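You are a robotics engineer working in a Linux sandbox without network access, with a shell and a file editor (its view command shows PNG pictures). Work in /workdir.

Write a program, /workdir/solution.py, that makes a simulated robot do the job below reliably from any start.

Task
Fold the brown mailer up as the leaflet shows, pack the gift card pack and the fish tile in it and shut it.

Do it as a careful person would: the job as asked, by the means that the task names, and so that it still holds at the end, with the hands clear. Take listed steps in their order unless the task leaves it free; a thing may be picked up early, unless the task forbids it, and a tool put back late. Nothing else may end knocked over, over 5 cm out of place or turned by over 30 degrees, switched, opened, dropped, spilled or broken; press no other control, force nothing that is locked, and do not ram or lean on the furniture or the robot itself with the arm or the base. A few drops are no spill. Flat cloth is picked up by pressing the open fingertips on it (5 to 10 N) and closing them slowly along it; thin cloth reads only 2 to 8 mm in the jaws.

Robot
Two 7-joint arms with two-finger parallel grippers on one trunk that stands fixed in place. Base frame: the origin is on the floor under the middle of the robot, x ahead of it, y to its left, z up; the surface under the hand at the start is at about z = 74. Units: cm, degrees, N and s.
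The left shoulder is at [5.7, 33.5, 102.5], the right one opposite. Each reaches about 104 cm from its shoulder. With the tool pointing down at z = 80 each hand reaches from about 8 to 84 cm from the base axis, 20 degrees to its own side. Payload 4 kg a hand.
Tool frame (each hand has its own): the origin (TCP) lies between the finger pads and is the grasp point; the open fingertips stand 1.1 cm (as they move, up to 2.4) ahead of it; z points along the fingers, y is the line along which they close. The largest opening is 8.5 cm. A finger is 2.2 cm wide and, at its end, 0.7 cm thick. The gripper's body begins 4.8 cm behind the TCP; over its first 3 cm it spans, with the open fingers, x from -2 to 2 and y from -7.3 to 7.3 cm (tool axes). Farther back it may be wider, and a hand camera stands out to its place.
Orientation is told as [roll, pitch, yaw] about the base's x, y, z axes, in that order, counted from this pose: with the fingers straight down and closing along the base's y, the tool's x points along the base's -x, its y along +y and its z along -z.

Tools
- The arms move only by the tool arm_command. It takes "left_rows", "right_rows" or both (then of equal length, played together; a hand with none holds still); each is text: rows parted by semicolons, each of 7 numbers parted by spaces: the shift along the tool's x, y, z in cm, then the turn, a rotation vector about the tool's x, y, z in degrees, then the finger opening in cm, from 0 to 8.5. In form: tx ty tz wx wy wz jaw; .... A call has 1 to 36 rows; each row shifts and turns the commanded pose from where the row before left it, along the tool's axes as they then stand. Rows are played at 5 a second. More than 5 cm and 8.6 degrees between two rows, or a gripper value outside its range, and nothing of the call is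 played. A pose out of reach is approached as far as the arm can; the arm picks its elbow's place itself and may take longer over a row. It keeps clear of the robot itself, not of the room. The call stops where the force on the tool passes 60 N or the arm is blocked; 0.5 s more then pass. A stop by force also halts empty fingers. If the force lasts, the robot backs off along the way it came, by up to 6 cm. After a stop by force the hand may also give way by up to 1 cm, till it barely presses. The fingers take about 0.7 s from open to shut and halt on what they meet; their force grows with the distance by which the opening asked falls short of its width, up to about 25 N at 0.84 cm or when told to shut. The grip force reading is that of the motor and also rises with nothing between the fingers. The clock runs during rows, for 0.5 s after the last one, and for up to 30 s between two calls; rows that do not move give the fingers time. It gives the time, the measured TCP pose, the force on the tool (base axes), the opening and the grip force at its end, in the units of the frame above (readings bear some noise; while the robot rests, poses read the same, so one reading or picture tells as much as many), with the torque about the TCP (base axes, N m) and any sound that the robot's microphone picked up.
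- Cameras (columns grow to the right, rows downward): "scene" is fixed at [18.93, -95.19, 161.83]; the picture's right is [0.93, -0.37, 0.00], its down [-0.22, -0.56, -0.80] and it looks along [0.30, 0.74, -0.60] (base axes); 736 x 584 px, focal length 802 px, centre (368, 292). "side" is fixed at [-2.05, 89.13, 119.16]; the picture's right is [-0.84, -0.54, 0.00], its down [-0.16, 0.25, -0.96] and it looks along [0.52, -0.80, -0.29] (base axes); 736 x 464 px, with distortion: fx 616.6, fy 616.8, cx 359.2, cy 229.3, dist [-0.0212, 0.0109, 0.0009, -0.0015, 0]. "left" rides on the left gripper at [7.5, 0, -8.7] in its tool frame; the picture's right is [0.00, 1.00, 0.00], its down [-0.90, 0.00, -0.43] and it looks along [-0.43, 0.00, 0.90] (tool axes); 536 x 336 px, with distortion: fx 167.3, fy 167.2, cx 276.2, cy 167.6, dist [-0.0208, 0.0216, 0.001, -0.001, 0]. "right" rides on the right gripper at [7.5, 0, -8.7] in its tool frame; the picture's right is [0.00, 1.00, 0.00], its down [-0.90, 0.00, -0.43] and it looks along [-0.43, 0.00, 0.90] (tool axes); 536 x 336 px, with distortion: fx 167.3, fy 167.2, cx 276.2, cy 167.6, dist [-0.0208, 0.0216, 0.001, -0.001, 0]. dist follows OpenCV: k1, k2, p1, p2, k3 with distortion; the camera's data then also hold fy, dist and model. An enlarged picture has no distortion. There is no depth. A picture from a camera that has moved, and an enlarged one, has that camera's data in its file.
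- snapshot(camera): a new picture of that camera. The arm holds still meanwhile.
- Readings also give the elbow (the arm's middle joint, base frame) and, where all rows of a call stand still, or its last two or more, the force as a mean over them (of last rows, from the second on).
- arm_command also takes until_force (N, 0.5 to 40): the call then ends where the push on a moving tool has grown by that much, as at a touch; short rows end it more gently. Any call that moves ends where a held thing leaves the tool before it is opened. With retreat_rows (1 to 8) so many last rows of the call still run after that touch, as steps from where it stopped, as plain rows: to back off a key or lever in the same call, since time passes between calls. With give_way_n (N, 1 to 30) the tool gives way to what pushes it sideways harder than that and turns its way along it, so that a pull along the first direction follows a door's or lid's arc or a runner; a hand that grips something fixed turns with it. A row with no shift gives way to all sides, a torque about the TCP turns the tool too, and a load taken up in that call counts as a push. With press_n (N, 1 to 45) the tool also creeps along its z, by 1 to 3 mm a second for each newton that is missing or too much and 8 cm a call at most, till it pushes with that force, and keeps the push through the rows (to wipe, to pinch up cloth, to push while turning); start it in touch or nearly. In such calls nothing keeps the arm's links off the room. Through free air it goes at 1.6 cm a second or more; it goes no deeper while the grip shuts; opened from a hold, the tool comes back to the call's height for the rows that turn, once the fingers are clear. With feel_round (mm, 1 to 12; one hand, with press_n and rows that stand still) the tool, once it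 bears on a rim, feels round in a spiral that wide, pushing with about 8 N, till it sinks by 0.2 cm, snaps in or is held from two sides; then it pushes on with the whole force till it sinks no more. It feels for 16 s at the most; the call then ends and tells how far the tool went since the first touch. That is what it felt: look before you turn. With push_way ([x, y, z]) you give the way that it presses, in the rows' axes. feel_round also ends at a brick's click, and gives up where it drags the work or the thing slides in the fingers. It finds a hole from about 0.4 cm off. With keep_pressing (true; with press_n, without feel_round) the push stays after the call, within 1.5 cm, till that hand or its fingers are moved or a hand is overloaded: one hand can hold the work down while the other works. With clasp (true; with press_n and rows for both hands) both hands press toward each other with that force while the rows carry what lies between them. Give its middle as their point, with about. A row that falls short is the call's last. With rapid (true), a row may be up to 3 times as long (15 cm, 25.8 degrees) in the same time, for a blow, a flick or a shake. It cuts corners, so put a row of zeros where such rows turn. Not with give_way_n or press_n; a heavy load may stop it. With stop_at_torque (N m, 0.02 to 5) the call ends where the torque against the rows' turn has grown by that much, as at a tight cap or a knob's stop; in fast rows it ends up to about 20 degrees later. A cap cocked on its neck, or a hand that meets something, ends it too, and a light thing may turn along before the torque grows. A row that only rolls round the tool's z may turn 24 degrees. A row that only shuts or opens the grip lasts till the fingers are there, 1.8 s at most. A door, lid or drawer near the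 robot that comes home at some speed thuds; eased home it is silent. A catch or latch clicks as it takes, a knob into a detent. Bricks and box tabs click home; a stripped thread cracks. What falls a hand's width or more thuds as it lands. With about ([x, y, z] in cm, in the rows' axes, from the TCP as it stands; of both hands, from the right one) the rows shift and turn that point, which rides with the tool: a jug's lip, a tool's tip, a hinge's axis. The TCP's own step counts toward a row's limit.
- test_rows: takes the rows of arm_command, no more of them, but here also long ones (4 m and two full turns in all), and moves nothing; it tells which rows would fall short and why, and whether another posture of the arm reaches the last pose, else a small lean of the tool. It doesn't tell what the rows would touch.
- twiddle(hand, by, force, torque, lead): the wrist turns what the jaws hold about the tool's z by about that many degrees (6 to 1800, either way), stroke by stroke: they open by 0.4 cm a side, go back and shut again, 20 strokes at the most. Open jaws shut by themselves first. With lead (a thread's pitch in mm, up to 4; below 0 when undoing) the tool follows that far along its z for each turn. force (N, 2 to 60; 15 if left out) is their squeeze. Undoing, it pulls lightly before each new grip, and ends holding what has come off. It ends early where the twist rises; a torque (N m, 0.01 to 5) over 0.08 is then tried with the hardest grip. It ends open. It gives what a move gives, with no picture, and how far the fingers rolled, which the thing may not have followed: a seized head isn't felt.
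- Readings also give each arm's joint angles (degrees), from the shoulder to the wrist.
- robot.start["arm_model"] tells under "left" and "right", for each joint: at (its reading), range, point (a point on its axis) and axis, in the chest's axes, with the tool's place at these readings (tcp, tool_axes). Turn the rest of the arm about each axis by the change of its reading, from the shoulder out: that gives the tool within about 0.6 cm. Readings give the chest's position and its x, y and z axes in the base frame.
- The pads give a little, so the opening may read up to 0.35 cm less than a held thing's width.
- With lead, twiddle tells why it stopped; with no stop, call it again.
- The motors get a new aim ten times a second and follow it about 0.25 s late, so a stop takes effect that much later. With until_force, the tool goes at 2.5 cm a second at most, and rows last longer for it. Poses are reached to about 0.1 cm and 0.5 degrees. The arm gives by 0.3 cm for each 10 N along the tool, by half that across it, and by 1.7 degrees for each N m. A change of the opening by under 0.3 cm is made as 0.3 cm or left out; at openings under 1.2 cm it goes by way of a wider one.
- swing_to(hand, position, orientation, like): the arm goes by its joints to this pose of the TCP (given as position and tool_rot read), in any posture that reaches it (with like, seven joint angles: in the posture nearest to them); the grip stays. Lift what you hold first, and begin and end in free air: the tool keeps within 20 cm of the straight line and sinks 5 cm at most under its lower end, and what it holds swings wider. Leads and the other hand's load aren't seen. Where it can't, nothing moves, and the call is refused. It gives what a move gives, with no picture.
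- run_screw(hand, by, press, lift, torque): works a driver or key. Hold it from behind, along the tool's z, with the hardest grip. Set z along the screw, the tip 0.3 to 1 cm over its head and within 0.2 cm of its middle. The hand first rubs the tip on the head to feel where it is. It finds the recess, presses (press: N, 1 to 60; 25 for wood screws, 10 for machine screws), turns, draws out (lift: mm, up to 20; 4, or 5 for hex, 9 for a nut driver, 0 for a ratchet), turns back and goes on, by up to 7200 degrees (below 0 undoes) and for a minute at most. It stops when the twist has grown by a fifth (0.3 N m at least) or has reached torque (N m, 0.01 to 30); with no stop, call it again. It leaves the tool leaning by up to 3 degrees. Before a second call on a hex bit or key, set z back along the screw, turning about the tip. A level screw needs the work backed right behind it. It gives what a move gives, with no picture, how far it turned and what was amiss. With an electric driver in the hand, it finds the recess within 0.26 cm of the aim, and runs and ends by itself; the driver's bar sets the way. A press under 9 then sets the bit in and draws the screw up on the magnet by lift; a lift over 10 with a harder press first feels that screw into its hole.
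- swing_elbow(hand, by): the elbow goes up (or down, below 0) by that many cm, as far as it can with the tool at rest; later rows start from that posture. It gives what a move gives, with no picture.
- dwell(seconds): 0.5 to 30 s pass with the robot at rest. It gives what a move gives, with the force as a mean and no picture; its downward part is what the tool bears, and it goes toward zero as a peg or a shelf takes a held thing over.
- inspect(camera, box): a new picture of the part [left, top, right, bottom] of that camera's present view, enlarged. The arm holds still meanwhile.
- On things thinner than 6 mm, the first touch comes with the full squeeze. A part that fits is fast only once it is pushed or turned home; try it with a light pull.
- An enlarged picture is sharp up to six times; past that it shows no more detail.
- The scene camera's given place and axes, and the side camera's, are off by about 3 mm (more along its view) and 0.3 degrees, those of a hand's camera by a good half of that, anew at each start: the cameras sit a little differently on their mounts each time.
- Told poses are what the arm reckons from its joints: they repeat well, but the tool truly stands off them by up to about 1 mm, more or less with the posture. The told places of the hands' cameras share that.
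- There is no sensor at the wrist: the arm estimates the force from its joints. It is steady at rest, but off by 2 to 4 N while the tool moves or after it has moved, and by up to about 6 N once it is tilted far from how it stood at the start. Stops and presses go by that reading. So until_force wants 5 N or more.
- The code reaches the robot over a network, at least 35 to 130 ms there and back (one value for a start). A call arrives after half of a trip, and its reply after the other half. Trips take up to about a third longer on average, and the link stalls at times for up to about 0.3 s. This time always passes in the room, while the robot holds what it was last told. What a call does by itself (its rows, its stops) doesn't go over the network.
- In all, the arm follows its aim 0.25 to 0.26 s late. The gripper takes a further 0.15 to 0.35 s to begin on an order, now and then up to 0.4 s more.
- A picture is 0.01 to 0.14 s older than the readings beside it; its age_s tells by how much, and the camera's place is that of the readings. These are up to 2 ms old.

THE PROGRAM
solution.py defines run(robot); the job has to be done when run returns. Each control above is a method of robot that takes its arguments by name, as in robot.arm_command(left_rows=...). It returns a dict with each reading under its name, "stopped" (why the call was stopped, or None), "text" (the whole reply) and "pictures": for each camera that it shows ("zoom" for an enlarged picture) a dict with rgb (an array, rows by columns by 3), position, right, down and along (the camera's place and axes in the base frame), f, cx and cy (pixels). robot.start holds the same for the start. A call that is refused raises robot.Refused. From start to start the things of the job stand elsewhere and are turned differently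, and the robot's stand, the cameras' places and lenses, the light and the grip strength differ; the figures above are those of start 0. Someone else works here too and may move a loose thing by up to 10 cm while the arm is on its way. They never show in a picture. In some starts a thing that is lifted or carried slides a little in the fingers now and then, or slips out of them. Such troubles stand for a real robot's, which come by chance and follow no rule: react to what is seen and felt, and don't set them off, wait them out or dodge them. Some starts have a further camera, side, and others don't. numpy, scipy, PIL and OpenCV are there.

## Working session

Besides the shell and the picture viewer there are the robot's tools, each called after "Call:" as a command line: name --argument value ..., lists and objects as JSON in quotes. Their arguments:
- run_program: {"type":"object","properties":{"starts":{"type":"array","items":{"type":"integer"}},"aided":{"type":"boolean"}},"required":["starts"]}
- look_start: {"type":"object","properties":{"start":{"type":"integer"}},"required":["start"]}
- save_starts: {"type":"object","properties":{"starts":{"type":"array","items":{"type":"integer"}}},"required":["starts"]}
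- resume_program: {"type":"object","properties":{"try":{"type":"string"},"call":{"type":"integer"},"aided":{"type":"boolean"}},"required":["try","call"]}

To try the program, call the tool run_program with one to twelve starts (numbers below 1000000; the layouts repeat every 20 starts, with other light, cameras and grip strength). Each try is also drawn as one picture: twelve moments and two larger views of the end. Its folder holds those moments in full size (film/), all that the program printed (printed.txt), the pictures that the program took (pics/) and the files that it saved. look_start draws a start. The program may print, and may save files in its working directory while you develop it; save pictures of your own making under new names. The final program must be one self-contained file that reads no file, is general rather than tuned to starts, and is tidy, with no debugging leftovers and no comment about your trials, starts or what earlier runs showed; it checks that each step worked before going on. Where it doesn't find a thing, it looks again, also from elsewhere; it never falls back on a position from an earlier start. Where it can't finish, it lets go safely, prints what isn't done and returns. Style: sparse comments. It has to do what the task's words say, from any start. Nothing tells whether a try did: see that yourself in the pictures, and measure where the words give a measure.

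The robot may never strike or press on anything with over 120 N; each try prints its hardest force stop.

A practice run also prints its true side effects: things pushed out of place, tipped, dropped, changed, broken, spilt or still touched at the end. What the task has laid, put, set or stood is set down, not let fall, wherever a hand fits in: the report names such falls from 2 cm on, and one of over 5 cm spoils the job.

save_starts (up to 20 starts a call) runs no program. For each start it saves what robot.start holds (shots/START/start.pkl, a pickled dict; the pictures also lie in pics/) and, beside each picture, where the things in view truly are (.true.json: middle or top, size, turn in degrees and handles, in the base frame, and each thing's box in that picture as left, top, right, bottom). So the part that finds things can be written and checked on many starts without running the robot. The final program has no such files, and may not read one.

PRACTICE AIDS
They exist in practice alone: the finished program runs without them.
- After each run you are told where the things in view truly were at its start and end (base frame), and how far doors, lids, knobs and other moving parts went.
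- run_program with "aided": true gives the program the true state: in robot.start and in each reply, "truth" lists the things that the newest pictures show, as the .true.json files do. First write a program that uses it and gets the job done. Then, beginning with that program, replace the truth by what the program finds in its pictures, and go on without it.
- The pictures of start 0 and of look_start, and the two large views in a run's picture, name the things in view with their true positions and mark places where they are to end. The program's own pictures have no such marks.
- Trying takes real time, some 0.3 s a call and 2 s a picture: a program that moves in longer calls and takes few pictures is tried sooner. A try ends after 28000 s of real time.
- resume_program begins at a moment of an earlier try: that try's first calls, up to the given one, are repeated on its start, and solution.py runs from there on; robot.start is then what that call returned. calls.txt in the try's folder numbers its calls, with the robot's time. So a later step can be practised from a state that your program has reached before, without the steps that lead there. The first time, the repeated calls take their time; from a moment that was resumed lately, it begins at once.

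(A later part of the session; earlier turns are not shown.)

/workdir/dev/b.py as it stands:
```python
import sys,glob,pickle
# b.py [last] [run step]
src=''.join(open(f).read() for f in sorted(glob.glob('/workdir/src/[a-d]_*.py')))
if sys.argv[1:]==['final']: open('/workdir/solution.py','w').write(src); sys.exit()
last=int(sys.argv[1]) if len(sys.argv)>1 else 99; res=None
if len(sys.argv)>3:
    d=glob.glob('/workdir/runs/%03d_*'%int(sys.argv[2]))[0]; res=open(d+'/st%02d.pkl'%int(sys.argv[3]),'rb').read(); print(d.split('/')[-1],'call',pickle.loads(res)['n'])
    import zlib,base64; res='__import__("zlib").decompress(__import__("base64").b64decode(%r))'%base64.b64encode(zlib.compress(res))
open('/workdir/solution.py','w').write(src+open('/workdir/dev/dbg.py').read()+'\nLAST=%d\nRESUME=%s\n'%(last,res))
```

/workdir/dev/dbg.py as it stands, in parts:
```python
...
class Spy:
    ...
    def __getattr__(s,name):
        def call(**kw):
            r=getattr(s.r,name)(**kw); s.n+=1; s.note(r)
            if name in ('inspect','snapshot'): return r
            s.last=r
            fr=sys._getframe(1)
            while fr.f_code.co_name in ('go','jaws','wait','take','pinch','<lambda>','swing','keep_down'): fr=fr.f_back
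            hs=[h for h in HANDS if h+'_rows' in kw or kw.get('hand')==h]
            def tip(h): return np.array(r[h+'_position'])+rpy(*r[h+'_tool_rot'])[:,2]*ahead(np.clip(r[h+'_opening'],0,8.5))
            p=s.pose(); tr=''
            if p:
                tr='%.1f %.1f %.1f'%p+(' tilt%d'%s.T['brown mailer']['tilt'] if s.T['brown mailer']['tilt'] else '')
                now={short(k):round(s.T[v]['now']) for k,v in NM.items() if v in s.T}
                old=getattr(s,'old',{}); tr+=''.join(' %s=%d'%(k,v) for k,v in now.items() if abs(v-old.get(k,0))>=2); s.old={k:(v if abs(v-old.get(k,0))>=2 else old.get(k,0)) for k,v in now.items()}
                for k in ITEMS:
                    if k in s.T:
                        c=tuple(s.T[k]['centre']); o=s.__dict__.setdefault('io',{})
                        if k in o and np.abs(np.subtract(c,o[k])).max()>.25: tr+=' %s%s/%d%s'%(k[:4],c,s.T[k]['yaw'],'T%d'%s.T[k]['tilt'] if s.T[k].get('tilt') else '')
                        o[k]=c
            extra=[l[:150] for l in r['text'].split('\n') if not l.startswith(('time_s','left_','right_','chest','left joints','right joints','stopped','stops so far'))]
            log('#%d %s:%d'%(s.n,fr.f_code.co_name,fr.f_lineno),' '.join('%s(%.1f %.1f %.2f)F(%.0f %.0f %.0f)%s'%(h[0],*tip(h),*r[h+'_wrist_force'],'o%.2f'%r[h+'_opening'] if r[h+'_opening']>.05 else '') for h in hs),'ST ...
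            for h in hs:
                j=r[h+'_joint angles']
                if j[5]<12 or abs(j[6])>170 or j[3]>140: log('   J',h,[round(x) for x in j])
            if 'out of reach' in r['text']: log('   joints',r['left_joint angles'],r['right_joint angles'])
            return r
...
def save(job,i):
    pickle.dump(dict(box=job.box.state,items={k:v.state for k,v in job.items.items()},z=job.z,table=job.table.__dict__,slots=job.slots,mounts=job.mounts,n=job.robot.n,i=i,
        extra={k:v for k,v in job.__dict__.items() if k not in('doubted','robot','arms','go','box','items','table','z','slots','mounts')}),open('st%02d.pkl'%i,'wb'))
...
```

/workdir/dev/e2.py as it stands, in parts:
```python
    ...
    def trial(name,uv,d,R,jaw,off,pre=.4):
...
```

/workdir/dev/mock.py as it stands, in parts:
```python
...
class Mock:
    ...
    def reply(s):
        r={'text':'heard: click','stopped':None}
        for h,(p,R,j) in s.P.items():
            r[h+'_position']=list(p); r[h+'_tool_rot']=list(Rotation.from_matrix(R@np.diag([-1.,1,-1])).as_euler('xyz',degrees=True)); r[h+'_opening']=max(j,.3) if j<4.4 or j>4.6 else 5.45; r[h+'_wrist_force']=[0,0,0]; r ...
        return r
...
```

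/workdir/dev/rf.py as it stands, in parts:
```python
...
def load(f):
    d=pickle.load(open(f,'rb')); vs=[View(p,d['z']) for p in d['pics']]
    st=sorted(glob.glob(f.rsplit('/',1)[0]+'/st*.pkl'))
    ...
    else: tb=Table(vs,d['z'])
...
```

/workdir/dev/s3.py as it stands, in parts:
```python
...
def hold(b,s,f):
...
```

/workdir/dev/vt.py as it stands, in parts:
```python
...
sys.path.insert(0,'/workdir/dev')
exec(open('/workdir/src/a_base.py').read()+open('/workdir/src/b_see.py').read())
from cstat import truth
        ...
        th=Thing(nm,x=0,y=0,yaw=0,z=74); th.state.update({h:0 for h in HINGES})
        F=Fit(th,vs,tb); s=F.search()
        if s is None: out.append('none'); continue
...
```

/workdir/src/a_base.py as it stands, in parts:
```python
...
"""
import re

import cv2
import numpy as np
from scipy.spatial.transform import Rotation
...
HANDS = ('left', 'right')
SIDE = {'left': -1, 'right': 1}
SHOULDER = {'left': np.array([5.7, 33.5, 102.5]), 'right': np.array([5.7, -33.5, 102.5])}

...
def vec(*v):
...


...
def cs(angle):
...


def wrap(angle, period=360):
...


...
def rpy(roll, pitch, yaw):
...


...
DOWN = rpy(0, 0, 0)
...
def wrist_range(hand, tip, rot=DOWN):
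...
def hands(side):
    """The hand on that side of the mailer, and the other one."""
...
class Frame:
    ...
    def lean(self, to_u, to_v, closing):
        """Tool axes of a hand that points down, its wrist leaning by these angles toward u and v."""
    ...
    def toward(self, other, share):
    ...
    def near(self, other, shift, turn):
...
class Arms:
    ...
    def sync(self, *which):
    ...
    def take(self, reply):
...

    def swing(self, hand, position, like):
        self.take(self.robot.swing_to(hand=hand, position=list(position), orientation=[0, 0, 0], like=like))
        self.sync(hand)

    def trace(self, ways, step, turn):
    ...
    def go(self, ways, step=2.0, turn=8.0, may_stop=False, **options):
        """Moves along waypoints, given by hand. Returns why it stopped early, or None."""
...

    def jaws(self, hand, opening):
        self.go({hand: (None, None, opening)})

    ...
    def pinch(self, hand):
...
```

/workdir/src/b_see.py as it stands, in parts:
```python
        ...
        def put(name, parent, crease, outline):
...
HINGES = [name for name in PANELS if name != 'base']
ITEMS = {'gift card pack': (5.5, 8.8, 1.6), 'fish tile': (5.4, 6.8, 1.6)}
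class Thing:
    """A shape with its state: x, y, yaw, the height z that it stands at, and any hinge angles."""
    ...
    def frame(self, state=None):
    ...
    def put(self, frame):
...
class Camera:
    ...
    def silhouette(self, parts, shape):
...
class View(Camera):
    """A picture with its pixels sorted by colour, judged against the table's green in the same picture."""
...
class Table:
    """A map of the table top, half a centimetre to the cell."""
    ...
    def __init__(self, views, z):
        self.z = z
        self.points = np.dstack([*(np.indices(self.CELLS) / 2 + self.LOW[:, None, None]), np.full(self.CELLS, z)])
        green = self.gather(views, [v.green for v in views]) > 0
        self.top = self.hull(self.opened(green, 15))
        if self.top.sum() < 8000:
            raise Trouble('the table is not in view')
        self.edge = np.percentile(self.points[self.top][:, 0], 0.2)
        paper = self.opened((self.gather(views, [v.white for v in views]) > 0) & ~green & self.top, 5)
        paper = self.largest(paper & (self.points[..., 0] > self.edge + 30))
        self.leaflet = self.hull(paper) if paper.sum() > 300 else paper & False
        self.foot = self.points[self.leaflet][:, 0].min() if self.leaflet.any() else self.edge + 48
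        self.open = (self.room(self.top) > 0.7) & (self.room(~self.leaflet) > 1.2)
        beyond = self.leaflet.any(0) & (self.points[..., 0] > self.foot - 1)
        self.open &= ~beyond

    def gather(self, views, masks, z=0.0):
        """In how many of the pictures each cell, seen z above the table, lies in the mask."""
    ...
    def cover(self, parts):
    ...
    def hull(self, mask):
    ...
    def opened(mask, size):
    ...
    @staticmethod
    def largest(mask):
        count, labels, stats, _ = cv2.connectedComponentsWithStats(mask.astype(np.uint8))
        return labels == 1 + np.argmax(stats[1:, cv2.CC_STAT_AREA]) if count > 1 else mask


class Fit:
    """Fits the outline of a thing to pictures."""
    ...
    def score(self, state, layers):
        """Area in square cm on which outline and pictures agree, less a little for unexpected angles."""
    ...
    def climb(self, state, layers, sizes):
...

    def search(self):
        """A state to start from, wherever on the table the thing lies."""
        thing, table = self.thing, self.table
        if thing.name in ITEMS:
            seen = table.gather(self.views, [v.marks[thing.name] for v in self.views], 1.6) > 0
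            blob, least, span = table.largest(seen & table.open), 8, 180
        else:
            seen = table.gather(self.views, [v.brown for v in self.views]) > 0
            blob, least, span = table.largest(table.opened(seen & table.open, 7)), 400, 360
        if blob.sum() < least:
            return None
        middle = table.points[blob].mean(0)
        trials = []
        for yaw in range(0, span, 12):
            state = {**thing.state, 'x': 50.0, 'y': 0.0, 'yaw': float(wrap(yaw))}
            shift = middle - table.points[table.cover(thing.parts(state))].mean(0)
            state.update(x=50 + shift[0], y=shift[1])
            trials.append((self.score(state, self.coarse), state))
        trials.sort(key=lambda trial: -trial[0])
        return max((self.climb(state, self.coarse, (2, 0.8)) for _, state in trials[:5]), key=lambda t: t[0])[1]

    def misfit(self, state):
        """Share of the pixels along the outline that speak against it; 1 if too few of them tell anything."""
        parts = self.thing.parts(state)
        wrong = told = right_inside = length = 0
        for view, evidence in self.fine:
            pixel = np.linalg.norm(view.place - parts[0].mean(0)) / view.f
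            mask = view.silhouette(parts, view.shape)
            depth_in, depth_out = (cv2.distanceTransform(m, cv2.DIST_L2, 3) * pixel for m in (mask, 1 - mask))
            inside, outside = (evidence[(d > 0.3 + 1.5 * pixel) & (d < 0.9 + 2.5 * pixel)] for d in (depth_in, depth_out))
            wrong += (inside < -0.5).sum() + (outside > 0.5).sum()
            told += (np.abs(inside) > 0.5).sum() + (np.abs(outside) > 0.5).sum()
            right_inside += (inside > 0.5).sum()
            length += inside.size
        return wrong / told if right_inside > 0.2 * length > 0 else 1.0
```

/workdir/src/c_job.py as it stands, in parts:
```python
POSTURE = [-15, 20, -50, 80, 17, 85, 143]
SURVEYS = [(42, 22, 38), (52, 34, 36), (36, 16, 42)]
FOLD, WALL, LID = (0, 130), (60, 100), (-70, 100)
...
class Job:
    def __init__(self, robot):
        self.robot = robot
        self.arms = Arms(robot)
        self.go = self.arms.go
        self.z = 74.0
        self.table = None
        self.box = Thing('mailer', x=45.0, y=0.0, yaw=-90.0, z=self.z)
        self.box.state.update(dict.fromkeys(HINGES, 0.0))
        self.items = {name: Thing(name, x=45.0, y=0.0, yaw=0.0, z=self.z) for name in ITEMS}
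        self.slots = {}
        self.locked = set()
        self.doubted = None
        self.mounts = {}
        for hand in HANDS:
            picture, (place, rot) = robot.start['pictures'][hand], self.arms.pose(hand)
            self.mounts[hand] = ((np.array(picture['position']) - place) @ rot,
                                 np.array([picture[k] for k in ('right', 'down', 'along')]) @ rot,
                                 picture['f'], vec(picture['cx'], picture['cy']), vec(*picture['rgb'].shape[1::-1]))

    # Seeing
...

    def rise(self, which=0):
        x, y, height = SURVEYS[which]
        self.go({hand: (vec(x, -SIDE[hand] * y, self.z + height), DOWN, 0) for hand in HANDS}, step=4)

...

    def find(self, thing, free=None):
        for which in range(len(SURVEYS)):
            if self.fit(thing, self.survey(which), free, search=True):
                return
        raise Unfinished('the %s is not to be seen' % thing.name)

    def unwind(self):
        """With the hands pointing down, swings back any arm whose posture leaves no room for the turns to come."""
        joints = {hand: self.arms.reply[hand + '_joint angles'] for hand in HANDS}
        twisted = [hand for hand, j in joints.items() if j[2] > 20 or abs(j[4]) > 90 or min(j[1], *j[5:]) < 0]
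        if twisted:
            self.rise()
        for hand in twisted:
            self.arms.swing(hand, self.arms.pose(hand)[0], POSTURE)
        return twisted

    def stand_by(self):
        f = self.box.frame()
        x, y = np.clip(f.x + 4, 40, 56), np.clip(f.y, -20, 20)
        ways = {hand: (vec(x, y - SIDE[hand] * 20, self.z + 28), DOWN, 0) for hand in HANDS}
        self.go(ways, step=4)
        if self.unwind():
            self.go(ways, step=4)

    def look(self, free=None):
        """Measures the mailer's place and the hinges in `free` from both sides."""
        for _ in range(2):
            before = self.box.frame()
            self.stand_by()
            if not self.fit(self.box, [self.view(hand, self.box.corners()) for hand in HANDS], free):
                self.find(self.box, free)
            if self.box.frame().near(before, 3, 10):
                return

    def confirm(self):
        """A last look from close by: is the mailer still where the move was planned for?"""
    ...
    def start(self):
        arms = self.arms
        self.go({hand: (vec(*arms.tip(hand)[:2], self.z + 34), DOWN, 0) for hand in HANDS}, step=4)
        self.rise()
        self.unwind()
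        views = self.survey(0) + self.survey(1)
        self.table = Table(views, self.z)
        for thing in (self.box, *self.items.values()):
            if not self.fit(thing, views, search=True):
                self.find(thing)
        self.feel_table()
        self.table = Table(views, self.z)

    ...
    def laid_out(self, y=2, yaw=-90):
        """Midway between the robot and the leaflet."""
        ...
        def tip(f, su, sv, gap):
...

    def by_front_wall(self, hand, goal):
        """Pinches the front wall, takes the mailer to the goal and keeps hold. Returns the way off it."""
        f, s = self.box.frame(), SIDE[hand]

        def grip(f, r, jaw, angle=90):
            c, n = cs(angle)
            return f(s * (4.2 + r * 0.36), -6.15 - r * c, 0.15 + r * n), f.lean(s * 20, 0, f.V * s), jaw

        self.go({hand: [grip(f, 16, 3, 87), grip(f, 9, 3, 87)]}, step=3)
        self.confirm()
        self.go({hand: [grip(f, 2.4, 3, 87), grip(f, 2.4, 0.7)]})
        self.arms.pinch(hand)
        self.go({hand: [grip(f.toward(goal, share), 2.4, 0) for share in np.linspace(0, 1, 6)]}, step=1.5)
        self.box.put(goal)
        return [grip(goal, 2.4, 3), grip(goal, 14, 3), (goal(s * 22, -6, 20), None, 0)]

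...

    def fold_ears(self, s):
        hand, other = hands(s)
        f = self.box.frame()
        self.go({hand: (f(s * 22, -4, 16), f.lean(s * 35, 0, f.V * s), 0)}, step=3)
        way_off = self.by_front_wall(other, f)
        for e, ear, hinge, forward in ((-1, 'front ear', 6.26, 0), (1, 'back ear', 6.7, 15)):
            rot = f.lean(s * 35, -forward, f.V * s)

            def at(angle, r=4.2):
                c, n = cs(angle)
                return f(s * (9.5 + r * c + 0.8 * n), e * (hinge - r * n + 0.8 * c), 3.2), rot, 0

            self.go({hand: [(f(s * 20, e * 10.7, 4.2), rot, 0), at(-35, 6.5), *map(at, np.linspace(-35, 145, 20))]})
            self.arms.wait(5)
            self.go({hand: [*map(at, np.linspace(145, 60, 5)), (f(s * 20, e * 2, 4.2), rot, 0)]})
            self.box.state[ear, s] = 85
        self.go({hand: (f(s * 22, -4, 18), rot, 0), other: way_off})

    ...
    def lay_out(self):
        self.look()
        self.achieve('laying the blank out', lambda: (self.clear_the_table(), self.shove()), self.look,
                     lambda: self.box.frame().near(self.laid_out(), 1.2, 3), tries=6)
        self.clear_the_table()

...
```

```bash
cd /workdir; python3 - <<'E'
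import re
p='src/b_see.py'; s=open(p).read()
s=s.replace("""        self.top = self.hull(self.opened(green, 15))
        if self.top.sum() < 8000:""","""        patches = self.patches(self.opened(green, 15) & (self.points[..., 0] < 92))
        self.top = self.hull(np.any([green & False, *(p for p in patches if self.points[p][:, 0].min() < 55)], axis=0))
        if self.top.sum() < 8000:""")
s=s.replace("""        paper = self.opened((self.gather(views, [v.white for v in views]) > 0) & ~green & self.top, 5)
        paper = self.largest(paper & (self.points[..., 0] > self.edge + 30))
        self.leaflet = self.hull(paper) if paper.sum() > 300 else paper & False
""","""        paper = self.opened((self.gather(views, [v.white for v in views]) > 0) & ~green & self.top, 5)
        sheets = self.patches(paper & (self.points[..., 0] > self.edge + 30), 300)
        self.leaflet = self.hull(sheets[0]) if sheets else paper & False
""")
s=s.replace("""    def largest(mask):
        count, labels, stats, _ = cv2.connectedComponentsWithStats(mask.astype(np.uint8))
        return labels == 1 + np.argmax(stats[1:, cv2.CC_STAT_AREA]) if count > 1 else mask
""","""    def patches(mask, least=1):
        \"\"\"The largest connected parts of a mask, by falling size.\"\"\"
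        _, labels, stats, _ = cv2.connectedComponentsWithStats(mask.astype(np.uint8))
        areas = stats[1:, cv2.CC_STAT_AREA]
        return [labels == i + 1 for i in np.argsort(-areas)[:5] if areas[i] >= least]
""")
a=s.index("    def search(self):"); b=s.index("    def misfit(self, state):")
s=s[:a]+'''    def search(self):
        """States to start from, wherever on the table the thing lies."""
        thing, table = self.thing, self.table
        if thing.name in ITEMS:
            seen = table.gather(self.views, [v.marks[thing.name] for v in self.views], 1.6) > 0
            blobs, span = table.patches(seen & table.open, 8), 180
        else:
            seen = table.gather(self.views, [v.brown for v in self.views]) > 0
            blobs, span = table.patches(table.opened(seen & table.open, 7), 400), 360
        for blob in blobs:
            middle = table.points[blob].mean(0)
            trials = []
            for yaw in range(0, span, 12):
                state = {**thing.state, 'x': 50.0, 'y': 0.0, 'yaw': float(wrap(yaw))}
                shift = middle - table.points[table.cover(thing.parts(state))].mean(0)
                state.update(x=50 + shift[0], y=shift[1])
                trials.append((self.score(state, self.coarse), state))
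            trials.sort(key=lambda trial: -trial[0])
            yield max((self.climb(state, self.coarse, (2, 0.8)) for _, state in trials[:5]), key=lambda t: t[0])[1]

'''+'''    def misfit(self, state):
        """Share of the pixels along the outline that speak against it; 1 if too few of them tell anything."""
        parts = self.thing.parts(state)
        inside, outside = [], []
        for view, evidence in self.fine:
            pixel = np.linalg.norm(view.place - parts[0].mean(0)) / view.f
            mask = view.silhouette(parts, view.shape)
            for band, side, sign in ((inside, mask, 1), (outside, 1 - mask, -1)):
                depth = cv2.distanceTransform(side, cv2.DIST_L2, 3) * pixel
                band.append(sign * evidence[(depth > 0.3 + 1.5 * pixel) & (depth < 0.9 + 2.5 * pixel)])
        bands = [np.concatenate(band) for band in (inside, outside)]
        if any((band > 0.5).sum() <= 0.2 * band.size for band in bands):
            return 1.0
        told = np.concatenate(bands)
        return (told < -0.5).sum() / (np.abs(told) > 0.5).sum()


'''
open(p,'w').write(s)

p='src/a_base.py'; s=open(p).read()
s=s.replace("import re\n\nimport cv2","import re\nfrom itertools import chain\n\nimport cv2")
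s=s.replace("""    def swing(self, hand, position, like):
        self.take(self.robot.swing_to(hand=hand, position=list(position), orientation=[0, 0, 0], like=like))
        self.sync(hand)
""","""    def is_twisted(self, hand):
        \"\"\"Whether the arm's posture, with the hand pointing down, leaves no room for the turns to come.\"\"\"
        joints = self.reply[hand + '_joint angles']
        return joints[2] > 20 or abs(joints[4]) > 90 or min(joints[1], *joints[5:]) < 0

    def untwist(self, hand, position):
        self.take(self.robot.swing_to(hand=hand, position=list(position), orientation=[0, 0, 0], like=POSTURE))
        self.sync(hand)
""")
s=s.replace("""    def jaws(self, hand, opening):""","""    def attempt(self, ways):
        try:
            return not self.go(ways, step=3, may_stop=True)
        except Trouble:
            return False

    def jaws(self, hand, opening):""")
s=s.replace("""SHOULDER = {""","""POSTURE = [-15, 20, -50, 80, 17, 85, 143]
SHOULDER = {""")
open(p,'w').write(s)

p='src/c_job.py'; s=open(p).read()
s=s.replace("POSTURE = [-15, 20, -50, 80, 17, 85, 143]\nSURVEYS = [(42, 22, 38), (52, 34, 36), (36, 16, 42)]","SURVEYS = [(42, 22, 38), (54, 26, 36), (36, 16, 42)]")
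a=s.index("    def rise(self, which=0):"); b=s.index("    def find(self, thing")
s=s[:a]+'''    def hover(self, x, y, apart, height):
        """Takes the hands, pointing down, to both sides of a place in free air."""
        arms = self.arms
        ways = {hand: (vec(x, y - SIDE[hand] * apart, self.z + height), DOWN, 0) for hand in HANDS}
        arrived = arms.attempt(ways)
        twisted = [hand for hand in HANDS if not arrived or arms.is_twisted(hand)]
        if twisted:
            arms.attempt({hand: (vec(*arms.tip(hand)[:2], self.z + 38), None, 0) for hand in HANDS})
            for hand in twisted:
                arms.untwist(hand, vec(44, -SIDE[hand] * 26, self.z + 40))
            self.go(ways, step=4)

    def survey(self, which):
        x, apart, height = SURVEYS[which]
        self.hover(x, 0, apart, height)
        return [self.view(hand) for hand in HANDS]

    def fit(self, thing, views, free=None, search=False):
        """Brings the thing's state up to date, if the pictures bear one out."""
        fit = Fit(thing, views, self.table, free)
        for state in map(fit.refine, chain([thing.state], fit.search() if search else [])):
            if fit.misfit(state) < 0.12:
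                thing.state = state
                return True
        return False

'''+s[b:]
a=s.index("    def unwind(self):"); b=s.index("    def look(self, free=None):")
s=s[:a]+'''    def stand_by(self):
        self.hover(np.clip(self.box['x'] + 4, 40, 56), np.clip(self.box['y'], -12, 12), 20, 28)

'''+s[b:]
s=s.replace("""        arms = self.arms
        self.go({hand: (vec(*arms.tip(hand)[:2], self.z + 34), DOWN, 0) for hand in HANDS}, step=4)
        self.rise()
        self.unwind()
        views = self.survey(0)""","""        views = self.survey(0)""")
a=s.index("    def by_front_wall("); b=s.index("    def fold_ears(")
s=s[:a]+'''    def by_front_wall(self, hand, goal, aside):
        """Pinches the front wall, leaning aside, takes the mailer to the goal and keeps hold. Returns the way off it."""
        f, s = self.box.frame(), SIDE[hand]

        def grip(f, r, jaw, angle=90):
            c, n = cs(angle)
            return f(s * aside * (0.21 + r * 0.018), -6.15 - r * c, 0.15 + r * n), f.lean(s * aside, 0, f.V * s), jaw

        self.go({hand: [grip(f, 16, 3, 87), grip(f, 9, 3, 87)]}, step=3)
        self.confirm()
        self.go({hand: [grip(f, 2.4, 3, 87), grip(f, 2.4, 0.7)]})
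        self.arms.pinch(hand)
        self.go({hand: [grip(f.toward(goal, share), 2.4, 0) for share in np.linspace(0, 1, 6)]}, step=1.5)
        self.box.put(goal)
        return [grip(goal, 2.4, 3), grip(goal, 14, 3), (goal(s * 22, -6, 20), None, 0)]

    def bring_to(self, goal):
        hand, other = hands(wrist_range('right', self.box.frame()(0, -6.15, 2)) - 31)
        y = -SIDE[other] * (max(-SIDE[other] * goal.y, -SIDE[other] * self.box['y']) + 28)
        self.go({other: (vec(44, y, self.z + 28), rpy(0, 0, -SIDE[other] * 30), 0)}, step=4)
        self.go({hand: self.by_front_wall(hand, goal, 0)})

'''+s[b:]
s=s.replace("way_off = self.by_front_wall(other, f)","way_off = self.by_front_wall(other, f, 20)")
s=s.replace("""            for hand in HANDS:
                try:
                    self.go({hand: move(hand)}, may_stop=True)
                except Trouble:
                    pass
""","""            for hand in HANDS:
                arms.attempt({hand: move(hand)})
""")
s=s.replace("""                     lambda: self.box.frame().near(self.laid_out(), 1.2, 3), tries=6)""","""                     lambda: self.box.frame().near(self.laid_out(np.clip(self.box['y'], 0, 4)), 1.2, 3.5), tries=6)""")
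open(p,'w').write(s)

p='dev/dbg.py'; s=open(p).read()
s=s.replace("'swing','keep_down')","'untwist','attempt','keep_down')")
open(p,'w').write(s)
p='dev/b.py'; s=open(p).read()
s=s.replace("d=glob.glob('/workdir/runs/%03d_*'%int(sys.argv[2]))[0]","r=sys.argv[2].split('_'); d=glob.glob('/workdir/runs/%03d_*%s'%(int(r[0]),''.join(r[1:])))[0]")
open(p,'w').write(s)
E
cat > dev/t1.py <<'E'
# table + search on saved survey pictures
import sys,pickle,glob,time
exec(open('/workdir/src/a_base.py').read()+open('/workdir/src/b_see.py').read())
from PIL import Image
ims=[]
for f in sys.argv[1:]:
    d=pickle.load(open(f,'rb')); vs=[View(p,74) for p in d['pics']]; tb=Table(vs,74); out=[]
    for nm in ('mailer',*ITEMS):
        th=Thing(nm,x=45,y=0,yaw=0,z=74); th.state.update({h:0 for h in HINGES}); F=Fit(th,vs,tb)
        t=d['T']['brown mailer' if nm=='mailer' else nm]
        for s in map(F.refine,F.search()):
            out.append('%s %.1f %.1f %.0f m%.2f'%(nm[:4],s['x']-t['centre'][0],s['y']-t['centre'][1],wrap(s['yaw']-t['yaw'],180),F.misfit(s)))
    print(f[5:18],'%.1f %.1f'%(tb.edge,tb.foot),out)
    ims.append(np.dstack([tb.leaflet*255,tb.top*120+tb.open*100,tb.top*0])[::-1,::-1].astype('u1'))
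Image.fromarray(np.hstack(ims)).save('/tmp/a.png')
E
python3 dev/t1.py runs/067*/f010_mail.pkl runs/063*/f0[01]?_mail.pkl; sed -i 's/s=F.search()$/s=next(F.search(),None)/' dev/vt.py; cp /tmp/a.png /tmp/b.png;  python3 dev/vt.py $(seq 100 119)
```

```text
067_start107/ 21.0 70.5 ['mail 0.4 -0.1 -0 m0.02', 'gift 0.2 -0.4 -0 m0.01', 'gift 38.7 -40.1 -84 m1.00', 'fish 0.3 -0.1 -0 m0.00']
067_start115/ 20.5 72.0 ['mail 0.0 -0.2 0 m0.01', 'gift 0.2 -0.8 1 m0.01', 'gift 23.1 -40.5 22 m1.00', 'gift 12.2 -40.6 34 m1.00', 'fish 0.1 -0.2 3 m0.00']
063_start101/ 26.0 72.5 ['mail 0.2 -0.2 0 m0.01', 'gift 0.3 -1.0 -2 m0.08', 'gift 51.4 -37.6 35 m1.00', 'gift 40.6 -35.8 43 m1.00', 'gift 10.3 -37.6 11 m1.00', 'fish 0.2 0.0 1 m0.01']
063_start101/ 35.5 73.0 ['mail 0.3 -0.3 0 m0.02', 'fish 0.1 -0.1 1 m0.00']
100 edge 26.0 foot 78.0  0.33  0.22   0.2 m0.01 |  0.29  0.10  -0.6 m0.02 |  0.27  0.34  -1.2 m0.00 0.4s
101 edge 35.0 foot 75.0  0.20 -0.20   0.6 m0.03 | -0.01 -0.05  -0.8 m0.00 |  0.19  0.00   0.2 m0.00 0.4s
102 edge 22.5 foot 71.0 -0.05 -0.19  -0.2 m0.01 | -0.03 -0.17   2.0 m0.03 | -0.10 -0.02   0.4 m0.01 0.4s
103 edge 33.0 foot 78.0  0.33 -0.25  -0.2 m0.05 |  0.38 -0.23   0.6 m0.00 |  0.36 -0.16  -0.6 m0.00 0.4s
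104 edge 26.0 foot 76.5  0.19  0.04   0.2 m0.02 |  0.16 -0.14  -1.2 m0.00 |  0.44  0.61  -0.6 m0.00 0.4s
105 edge 30.5 foot 69.5 -0.03  0.02   0.6 m0.01 | -0.12 -0.21   0.4 m0.00 |  0.01  0.27   0.3 m0.01 0.5s
106 edge 29.0 foot 76.0 -0.23  0.06  -0.0 m0.01 | -0.15 -0.05  -1.2 m0.00 | -0.21 -0.22  -0.6 m0.00 0.4s
107 edge 23.0 foot 70.5  0.28 -0.02   0.2 m0.02 |  0.42 -0.28  -0.6 m0.01 |  0.35  0.24   0.6 m0.00 0.4s
108 edge 26.5 foot 70.5 -0.00 -0.02   0.2 m0.03 |  0.14 -0.12   1.0 m0.00 |  0.11  0.52   3.9 m0.00 0.4s
109 edge 27.0 foot 75.0  0.06 -0.18   0.2 m0.02 |  0.27 -0.64  -1.2 m0.00 |  0.13 -0.14  -0.4 m0.00 0.4s
110 edge 26.0 foot 73.5  7.46 -10.43 128.6 m0.32 |  0.20 -0.59   1.2 m0.01 |  0.14  0.09   0.3 m0.01 0.4s
111 edge 30.5 foot 73.0  0.10  0.15   0.0 m0.01 |  0.07 -0.05   0.4 m0.00 |  0.26  0.29   0.6 m0.01 0.4s
112 edge 32.0 foot 79.5  0.36 -0.01   0.3 m0.02 |  0.52 -0.08  -3.2 m0.01 |  0.21  0.28  -0.4 m0.00 0.4s
113 edge 24.0 foot 73.0 -0.01  0.08   0.1 m0.01 | -5.70 -56.22  80.0 m1.00 |  0.00  0.02  -1.1 m0.00 0.4s
114 edge 30.5 foot 82.5  0.42  0.70  -0.2 m0.12 |  0.05 -0.42   1.8 m0.06 |  0.15 -0.10   2.2 m0.00 0.4s
115 edge 25.0 foot 72.0  0.04 -0.19   0.4 m0.03 |  0.11 -0.60  -2.0 m0.01 | -0.21  0.07   0.1 m0.00 0.4s
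116 edge 31.0 foot 78.0  0.18 -0.18   0.2 m0.01 |  0.56 -0.67   1.0 m0.01 |  0.29  0.08   1.2 m0.01 0.4s
117 edge 29.5 foot 71.0  0.28  0.03  -0.4 m0.01 |  0.34 -0.03   0.2 m0.00 |  0.05  0.12   0.2 m0.00 0.5s
118 edge 31.0 foot 82.5  0.05 -0.18   0.2 m0.01 |  0.26 -0.40   0.6 m0.00 |  0.01 -0.10  -0.5 m0.00 0.4s
119 edge 30.5 foot 81.5 -0.08 -0.16  -0.4 m0.02 |  0.21 -0.51   0.3 m0.03 | -0.35 -0.18  -2.4 m0.01 0.4s
```

View /tmp/b.png

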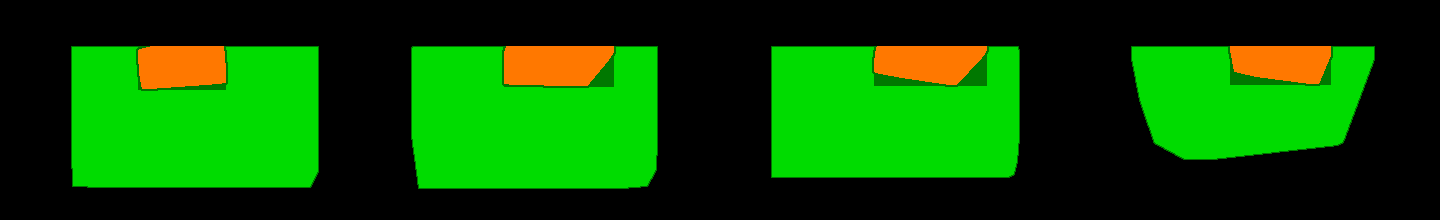

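```bash
cd /workdir; python3 dev/mock.py 21 71; python3 dev/b.py
```

```text
front attempt 229 right j2=-1
front fold_front 888 right j2=-3
back attempt 229 right j2=-2
back fold_back 907 left j6=-12
back fold_back 910 left j6=-25
back fold_back 912 left j6=-23
back fold_back 913 left j6=-21
back fold_back 933 left j6=-18
back fold_back 933 right j2=-4
bring by_front_wall 944 right j2=6
ears-1 fold_ears 970 left near26 j6=-34
ears-1 fold_ears 972 left j6=-35
ears1 fold_ears 970 right near26 j6=-34
ears1 fold_ears 972 right j6=-35
side1 press_ridge 1038 right j6=-30
side1 press_ridge 1039 right j6=-30
side1 press_ridge 1041 right j6=-31
side1 press_ridge 1050 right j6=-31
side1 press_ridge 1051 right j6=-31
side1 fold_side 994 right j6=-30
side-1 press_ridge 1038 left j6=-30
side-1 press_ridge 1039 left j6=-30
side-1 press_ridge 1041 left j6=-31
side-1 press_ridge 1050 left j6=-31
side-1 press_ridge 1051 left j6=-31
side-1 fold_side 994 left j6=-30
wing1 fold_wing 1086 right j6=-28
wing1 fold_wing 1088 right j6=-29
wing-1 fold_wing 1086 left j6=-28
wing-1 fold_wing 1088 left j6=-29
tuck fold_tuck 1107 right j6=-55
tuck fold_tuck 1110 right j6=-55
tuck fold_tuck 1112 right j2=6
lower lower_lid 1129 left near29 j6=-15
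lower lower_lid 1132 left near28 j6=-14
shut shut 1161 left j6=2
shut shut 1162 left j6=4
```

Call:
run_program --starts '[102,114,115,118]' --aided true

```text
start 102: the program ran to its end; ended at 640 s after 347 calls; force stops 0; side effects: none; picture: runs/068_start102/film.png
truly, at the start (base frame, cm): brown mailer middle [37.7, 1.1, 74.1], turned -72.0 degrees; gift card pack middle [70.9, -24.1, 74.8], turned 105.0 degrees; brown mailer inside top [38.0, 1.2, 74.3], turned -72.0 degrees; fish tile middle [42.5, 22.7, 74.8], turned -53.0 degrees; brown mailer left lid wing middle [51.8, 17.2, 74.1], turned to 0.0 degrees (shut 90.0, open 0.0); brown mailer right wall top middle [42.7, -14.4, 74.1], turned to 0.0 degrees (shut 90.0, open 0.0); brown mailer right inner wall middle [43.7, -17.6, 74.1], turned to 0.0 degrees (shut 90.0, open 0.0); brown mailer right outer wall middle [41.6, -11.2, 74.1], turned to 0.0 degrees (shut 90.0, open 0.0); brown mailer left back ear middle [42.5, 15.5, 74.1], turned to 0.0 degrees (shut 90.0, open 0.0); brown mailer right back ear middle [50.0, -7.8, 74.1], turned to 0.0 degrees (shut 90.0, open 0.0); brown mailer right front ear middle [32.8, -13.3, 74.1], turned to -0.0 degrees (shut 90.0, open 0.0); brown mailer lid middle [55.0, 6.7, 74.1], turned to -0.0 degrees (shut 90.0, open 0.0); brown mailer left wall top middle [32.7, 16.6, 74.1], turned to 0.0 degrees (shut 90.0, open 0.0); brown mailer left inner wall middle [31.6, 19.8, 74.1], turned to 0.0 degrees (shut 90.0, open 0.0); brown mailer left outer wall middle [33.7, 13.4, 74.1], turned to 0.0 degrees (shut 90.0, open 0.0); brown mailer back wall middle [46.4, 3.9, 74.1], turned to -0.0 degrees (shut 90.0, open 0.0)
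truly, at the end (base frame, cm): brown mailer middle [43.1, 0.0, 74.1], turned -90.0 degrees; gift card pack middle [70.9, -24.1, 74.8], turned 105.0 degrees; brown mailer inside top [43.5, 0.0, 74.3], turned -90.0 degrees; fish tile middle [44.5, 32.5, 74.8], turned -60.0 degrees; brown mailer right lid wing middle [53.2, -11.1, 85.4], turned to 0.2 degrees (shut 90.0, open 0.0); brown mailer left lid wing middle [53.3, 10.9, 85.4], turned to 0.3 degrees (shut 90.0, open 0.0); brown mailer tuck flap middle [56.8, -0.1, 93.1], turned to 22.5 degrees (shut 90.0, open 0.0); brown mailer right inner wall middle [43.1, -10.7, 80.4], turned to 73.1 degrees (shut 90.0, open 0.0); brown mailer right wall top middle [43.1, -13.6, 79.3], turned to 40.0 degrees (shut 90.0, open 0.0); brown mailer lid middle [53.2, -0.1, 85.3], turned to -23.9 degrees (shut 90.0, open 0.0); brown mailer right back ear middle [46.9, -10.0, 77.4], turned to 81.1 degrees (shut 90.0, open 0.0); brown mailer left back ear middle [47.0, 9.8, 77.4], turned to 81.5 degrees (shut 90.0, open 0.0); brown mailer right outer wall middle [43.1, -11.8, 76.6], turned to 51.7 degrees (shut 90.0, open 0.0); brown mailer right front ear middle [39.3, -9.7, 77.3], turned to 86.3 degrees (shut 90.0, open 0.0); brown mailer left front ear middle [39.4, 9.5, 77.3], turned to 89.2 degrees (shut 90.0, open 0.0); brown mailer left inner wall middle [43.2, 19.6, 74.3], turned to 0.2 degrees (shut 90.0, open 0.0)
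truly, parts that move: brown mailer left lid wing turns from 90 (shut) to 0 (open) degrees: 0 at the start, 0 to 0.4 on the way, 0.3 at the end; brown mailer right wall top turns from 90 (shut) to 0 (open) degrees: 0 at the start, -3.1 to 72.3 on the way, 40 at the end; brown mailer right inner wall turns from 90 (shut) to 0 (open) degrees: 0 at the start, 0 to 131.8 on the way, 73.1 at the end; brown mailer right outer wall turns from 90 (shut) to 0 (open) degrees: 0 at the start, -0.1 to 90.5 on the way, 51.7 at the end; brown mailer left back ear turns from 90 (shut) to 0 (open) degrees: 0 at the start, -33.3 to 141.9 on the way, 81.5 at the end; brown mailer right back ear turns from 90 (shut) to 0 (open) degrees: 0 at the start, -33.3 to 141.7 on the way, 81.1 at the end; brown mailer right front ear turns from 90 (shut) to 0 (open) degrees: -0 at the start, -18.6 to 148.8 on the way, 86.3 at the end; brown mailer lid turns from 90 (shut) to 0 (open) degrees: -0 at the start, -49.5 to 6.7 on the way, -23.9 at the end

start 114: the program ran to its end; ended at 1001 s after 521 calls; force stops 0; side effects: none; picture: runs/068_start114/film.png
truly, at the start (base frame, cm): brown mailer middle [46.7, 20.1, 74.1], turned -123.0 degrees; gift card pack middle [62.3, -13.2, 74.8], turned 169.0 degrees; brown mailer inside top [47.0, 19.8, 74.3], turned -123.0 degrees; fish tile middle [56.5, 46.3, 74.8], turned 113.0 degrees; brown mailer left front ear middle [45.9, 35.3, 74.1], turned to -0.0 degrees (shut 90.0, open 0.0); brown mailer left inner wall middle [57.5, 36.4, 74.1], turned to 0.0 degrees (shut 90.0, open 0.0); brown mailer left wall top middle [55.7, 33.6, 74.1], turned to 0.0 degrees (shut 90.0, open 0.0); brown mailer left outer wall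 middle [53.8, 30.8, 74.1], turned to 0.0 degrees (shut 90.0, open 0.0); brown mailer front wall middle [39.1, 25.1, 74.1], turned to 0.0 degrees (shut 90.0, open 0.0); brown mailer left back ear middle [61.0, 25.3, 74.1], turned to 0.0 degrees (shut 90.0, open 0.0); brown mailer back wall middle [54.4, 15.0, 74.1], turned to -0.0 degrees (shut 90.0, open 0.0); brown mailer right front ear middle [32.4, 14.8, 74.1], turned to -0.0 degrees (shut 90.0, open 0.0); brown mailer left lid wing middle [68.1, 19.1, 74.1], turned to 0.0 degrees (shut 90.0, open 0.0); brown mailer right outer wall middle [39.6, 9.3, 74.1], turned to 0.0 degrees (shut 90.0, open 0.0)
truly, at the end (base frame, cm): brown mailer middle [37.3, 0.1, 74.1], turned -96.0 degrees; gift card pack middle [37.9, -3.6, 75.1], turned -97.0 degrees; brown mailer inside top [37.7, 0.1, 74.3], turned -96.0 degrees; fish tile middle [38.9, 4.0, 75.1], turned 84.0 degrees; brown mailer right lid wing middle [39.0, -8.6, 85.8], turned to 95.9 degrees (shut 90.0, open 0.0); brown mailer left lid wing middle [40.7, 8.4, 85.8], turned to 92.9 degrees (shut 90.0, open 0.0); brown mailer tuck flap middle [38.3, 0.0, 92.6], turned to 65.7 degrees (shut 90.0, open 0.0); brown mailer lid middle [42.1, -0.4, 86.1], turned to 10.1 degrees (shut 90.0, open 0.0); brown mailer left wall top middle [38.2, 9.6, 80.3], turned to 85.6 degrees (shut 90.0, open 0.0); brown mailer right wall top middle [36.3, -9.4, 80.3], turned to 85.7 degrees (shut 90.0, open 0.0); brown mailer right back ear middle [39.6, -9.7, 77.0], turned to 89.6 degrees (shut 90.0, open 0.0); brown mailer left outer wall middle [38.3, 9.9, 77.2], turned to 89.6 degrees (shut 90.0, open 0.0); brown mailer right outer wall middle [36.3, -9.7, 77.2], turned to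 89.6 degrees (shut 90.0, open 0.0); brown mailer left inner wall middle [38.2, 9.2, 77.3], turned to 93.7 degrees (shut 90.0, open 0.0); brown mailer left back ear middle [41.6, 9.2, 77.0], turned to 89.6 degrees (shut 90.0, open 0.0); brown mailer right inner wall middle [36.4, -9.0, 77.3], turned to 93.6 degrees (shut 90.0, open 0.0)
truly, parts that move: brown mailer left front ear turns from 90 (shut) to 0 (open) degrees: -0 at the start, -19 to 151.1 on the way, 89.5 at the end; brown mailer left inner wall turns from 90 (shut) to 0 (open) degrees: 0 at the start, 0 to 132.5 on the way, 93.7 at the end; brown mailer left wall top turns from 90 (shut) to 0 (open) degrees: 0 at the start, -3.3 to 89.1 on the way, 85.6 at the end; brown mailer left outer wall turns from 90 (shut) to 0 (open) degrees: 0 at the start, -0.1 to 90.5 on the way, 89.6 at the end; brown mailer front wall turns from 90 (shut) to 0 (open) degrees: 0 at the start, 0 to 144.8 on the way, 90.7 at the end; brown mailer left back ear turns from 90 (shut) to 0 (open) degrees: 0 at the start, -31.3 to 141.6 on the way, 89.6 at the end; brown mailer back wall turns from 90 (shut) to 0 (open) degrees: -0 at the start, -0.1 to 147.8 on the way, 91.2 at the end; brown mailer right front ear turns from 90 (shut) to 0 (open) degrees: -0 at the start, -19 to 151.7 on the way, 89.5 at the end
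lowering the lid: the mailer seems to have been moved
moving the mailer: the mailer seems to have been moved
lowering the lid: the mailer seems to have been moved

start 115: the program ran to its end; ended at 711 s after 367 calls; force stops 1, the hardest at 60 N; side effects: gift card pack was let fall 4 cm into its place; picture: runs/068_start115/film.png
truly, at the start (base frame, cm): brown mailer middle [32.7, 4.7, 74.1], turned -118.0 degrees; gift card pack middle [61.1, -25.3, 74.8], turned -162.0 degrees; brown mailer inside top [33.1, 4.5, 74.3], turned -118.0 degrees; fish tile middle [53.5, 29.4, 74.8], turned -87.0 degrees; brown mailer left inner wall middle [42.0, 22.0, 74.1], turned to 0.0 degrees (shut 90.0, open 0.0); brown mailer right lid wing middle [43.8, -13.6, 74.1], turned to 0.0 degrees (shut 90.0, open 0.0); brown mailer left wall top middle [40.4, 19.1, 74.1], turned to 0.0 degrees (shut 90.0, open 0.0); brown mailer left outer wall middle [38.8, 16.1, 74.1], turned to 0.0 degrees (shut 90.0, open 0.0); brown mailer left back ear middle [46.5, 11.2, 74.1], turned to 0.0 degrees (shut 90.0, open 0.0); brown mailer left front ear middle [30.5, 19.8, 74.1], turned to -0.0 degrees (shut 90.0, open 0.0); brown mailer tuck flap middle [56.5, -8.0, 74.1], turned to -0.0 degrees (shut 90.0, open 0.0); brown mailer right back ear middle [35.0, -10.4, 74.1], turned to 0.0 degrees (shut 90.0, open 0.0); brown mailer lid middle [48.8, -3.9, 74.1], turned to -0.0 degrees (shut 90.0, open 0.0); brown mailer left lid wing middle [54.1, 5.7, 74.1], turned to 0.0 degrees (shut 90.0, open 0.0); brown mailer right inner wall middle [23.5, -12.6, 74.1], turned to 0.0 degrees (shut 90.0, open 0.0); brown mailer front wall middle [24.6, 9.0, 74.1],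 turned to 0.0 degrees (shut 90.0, open 0.0)
truly, at the end (base frame, cm): brown mailer middle [39.6, 7.1, 74.1], turned -86.0 degrees; gift card pack middle [40.8, -4.6, 76.7], turned 142.0 degrees; brown mailer inside top [40.0, 7.1, 74.3], turned -86.0 degrees; fish tile middle [55.2, 32.0, 74.8], turned -60.0 degrees; brown mailer tuck flap middle [48.3, 7.8, 93.3], turned to 65.5 degrees (shut 90.0, open 0.0); brown mailer left lid wing middle [45.3, 16.1, 86.8], turned to 93.9 degrees (shut 90.0, open 0.0); brown mailer lid middle [48.0, 7.7, 85.8], turned to -22.1 degrees (shut 90.0, open 0.0); brown mailer right lid wing middle [46.5, -1.0, 86.8], turned to 93.8 degrees (shut 90.0, open 0.0); brown mailer left wall top middle [38.9, 16.6, 80.3], turned to 89.7 degrees (shut 90.0, open 0.0); brown mailer right wall top middle [40.3, -2.4, 80.2], turned to 90.5 degrees (shut 90.0, open 0.0); brown mailer left inner wall middle [38.9, 16.2, 77.3], turned to 89.6 degrees (shut 90.0, open 0.0); brown mailer left outer wall middle [38.9, 16.9, 77.2], turned to 89.5 degrees (shut 90.0, open 0.0); brown mailer left front ear middle [35.5, 16.3, 77.1], turned to 89.5 degrees (shut 90.0, open 0.0); brown mailer left back ear middle [42.3, 16.8, 77.1], turned to 89.5 degrees (shut 90.0, open 0.0); brown mailer front wall middle [33.4, 6.6, 77.2], turned to 89.5 degrees (shut 90.0, open 0.0); brown mailer back wall middle [45.7, 7.6, 77.2], turned to 90.1 degrees (shut 90.0, open 0.0)
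truly, parts that move: brown mailer left inner wall turns from 90 (shut) to 0 (open) degrees: 0 at the start, 0 to 134.5 on the way, 89.6 at the end; brown mailer right lid wing turns from 90 (shut) to 0 (open) degrees: 0 at the start, 0 to 159.9 on the way, 93.8 at the end; brown mailer left wall top turns from 90 (shut) to 0 (open) degrees: 0 at the start, -3.3 to 91.5 on the way, 89.7 at the end; brown mailer left outer wall turns from 90 (shut) to 0 (open) degrees: 0 at the start, -0.2 to 90.5 on the way, 89.5 at the end; brown mailer left back ear turns from 90 (shut) to 0 (open) degrees: 0 at the start, -27.9 to 142.9 on the way, 89.5 at the end; brown mailer left front ear turns from 90 (shut) to 0 (open) degrees: -0 at the start, -18.6 to 149.8 on the way, 89.5 at the end; brown mailer tuck flap turns from 90 (shut) to 0 (open) degrees: -0 at the start, -0 to 113.7 on the way, 65.5 at the end; brown mailer right back ear turns from 90 (shut) to 0 (open) degrees: 0 at the start, -27.9 to 140.3 on the way, 89.5 at the end
the left side: the mailer seems to have been moved
packing the gift card pack: the gift card pack is not in the fingers
packing the gift card pack: the gift card pack is not in the fingers

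start 118: the program ran to its end; ended at 145 s after 96 calls; force stops 0; side effects: none; picture: runs/068_start118/film.png
truly, at the start (base frame, cm): brown mailer middle [56.5, -11.7, 74.1], turned 2.0 degrees; gift card pack middle [60.4, -35.2, 74.8], turned -9.0 degrees; brown mailer inside top [56.5, -11.3, 74.3], turned 2.0 degrees; fish tile middle [69.3, 25.2, 74.8], turned -136.0 degrees; brown mailer lid middle [55.9, 6.5, 74.1], turned to -0.0 degrees (shut 90.0, open 0.0); brown mailer tuck flap middle [55.6, 15.2, 74.1], turned to -0.0 degrees (shut 90.0, open 0.0); brown mailer left lid wing middle [44.9, 6.2, 74.1], turned to 0.0 degrees (shut 90.0, open 0.0); brown mailer back wall middle [56.2, -2.5, 74.1], turned to -0.0 degrees (shut 90.0, open 0.0); brown mailer left front ear middle [44.5, -21.2, 74.1], turned to -0.0 degrees (shut 90.0, open 0.0); brown mailer right lid wing middle [66.8, 7.0, 74.1], turned to 0.0 degrees (shut 90.0, open 0.0); brown mailer left back ear middle [43.9, -3.1, 74.1], turned to 0.0 degrees (shut 90.0, open 0.0); brown mailer front wall middle [56.8, -20.9, 74.1], turned to 0.0 degrees (shut 90.0, open 0.0); brown mailer right back ear middle [68.4, -2.3, 74.1], turned to 0.0 degrees (shut 90.0, open 0.0); brown mailer left outer wall middle [43.6, -12.2, 74.1], turned to 0.0 degrees (shut 90.0, open 0.0); brown mailer left wall top middle [40.2, -12.3, 74.1], turned to 0.0 degrees (shut 90.0, open 0.0); brown mailer left inner wall middle [36.9, -12.4, 74.1], turned to 0.0 degrees (shut 90.0, open 0.0)
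truly, at the end (base frame, cm): brown mailer middle [56.5, -11.7, 74.1], turned 2.0 degrees; gift card pack middle [60.4, -35.2, 74.8], turned -9.0 degrees; brown mailer inside top [56.5, -11.3, 74.3], turned 2.0 degrees; fish tile middle [69.6, 27.6, 74.8], turned 120.0 degrees; brown mailer lid middle [55.9, 6.5, 74.1], turned to -0.0 degrees (shut 90.0, open 0.0); brown mailer tuck flap middle [55.6, 15.2, 74.1], turned to -0.0 degrees (shut 90.0, open 0.0); brown mailer back wall middle [56.2, -2.5, 74.1], turned to -0.0 degrees (shut 90.0, open 0.0); brown mailer right lid wing middle [66.8, 7.0, 74.1], turned to 0.0 degrees (shut 90.0, open 0.0); brown mailer left lid wing middle [44.9, 6.2, 74.1], turned to 0.0 degrees (shut 90.0, open 0.0); brown mailer front wall middle [56.8, -20.9, 74.1], turned to 0.0 degrees (shut 90.0, open 0.0); brown mailer left front ear middle [44.5, -21.2, 74.1], turned to -0.0 degrees (shut 90.0, open 0.0); brown mailer right back ear middle [68.4, -2.3, 74.1], turned to 0.0 degrees (shut 90.0, open 0.0); brown mailer left back ear middle [43.9, -3.1, 74.1], turned to 0.0 degrees (shut 90.0, open 0.0); brown mailer right front ear middle [69.0, -20.4, 74.1], turned to -0.0 degrees (shut 90.0, open 0.0); brown mailer left outer wall middle [43.6, -12.2, 74.1], turned to 0.0 degrees (shut 90.0, open 0.0); brown mailer right outer wall middle [69.4, -11.3, 74.1], turned to 0.0 degrees (shut 90.0, open 0.0)
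truly, parts that move: brown mailer lid turns from 90 (shut) to 0 (open) degrees: -0 at the start, -0 to -0 on the way, -0 at the end; brown mailer tuck flap turns from 90 (shut) to 0 (open) degrees: -0 at the start, -0 to -0 on the way, -0 at the end; brown mailer left lid wing turns from 90 (shut) to 0 (open) degrees: 0 at the start, 0 to 0 on the way, 0 at the end; brown mailer back wall turns from 90 (shut) to 0 (open) degrees: -0 at the start, -0 to -0 on the way, -0 at the end; brown mailer left front ear turns from 90 (shut) to 0 (open) degrees: -0 at the start, -0 to -0 on the way, -0 at the end; brown mailer right lid wing turns from 90 (shut) to 0 (open) degrees: 0 at the start, 0 to 0 on the way, 0 at the end; brown mailer left back ear turns from 90 (shut) to 0 (open) degrees: 0 at the start, 0 to 0 on the way, 0 at the end; brown mailer front wall turns from 90 (shut) to 0 (open) degrees: 0 at the start, 0 to 0 on the way, 0 at the end
laying the blank out: a pose is out of reach
laying the blank out: a pose is out of reach
laying the blank out: a pose is out of reach
laying the blank out: a pose is out of reach
laying the blank out: a pose is out of reach
laying the blank out: a pose is out of reach
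```

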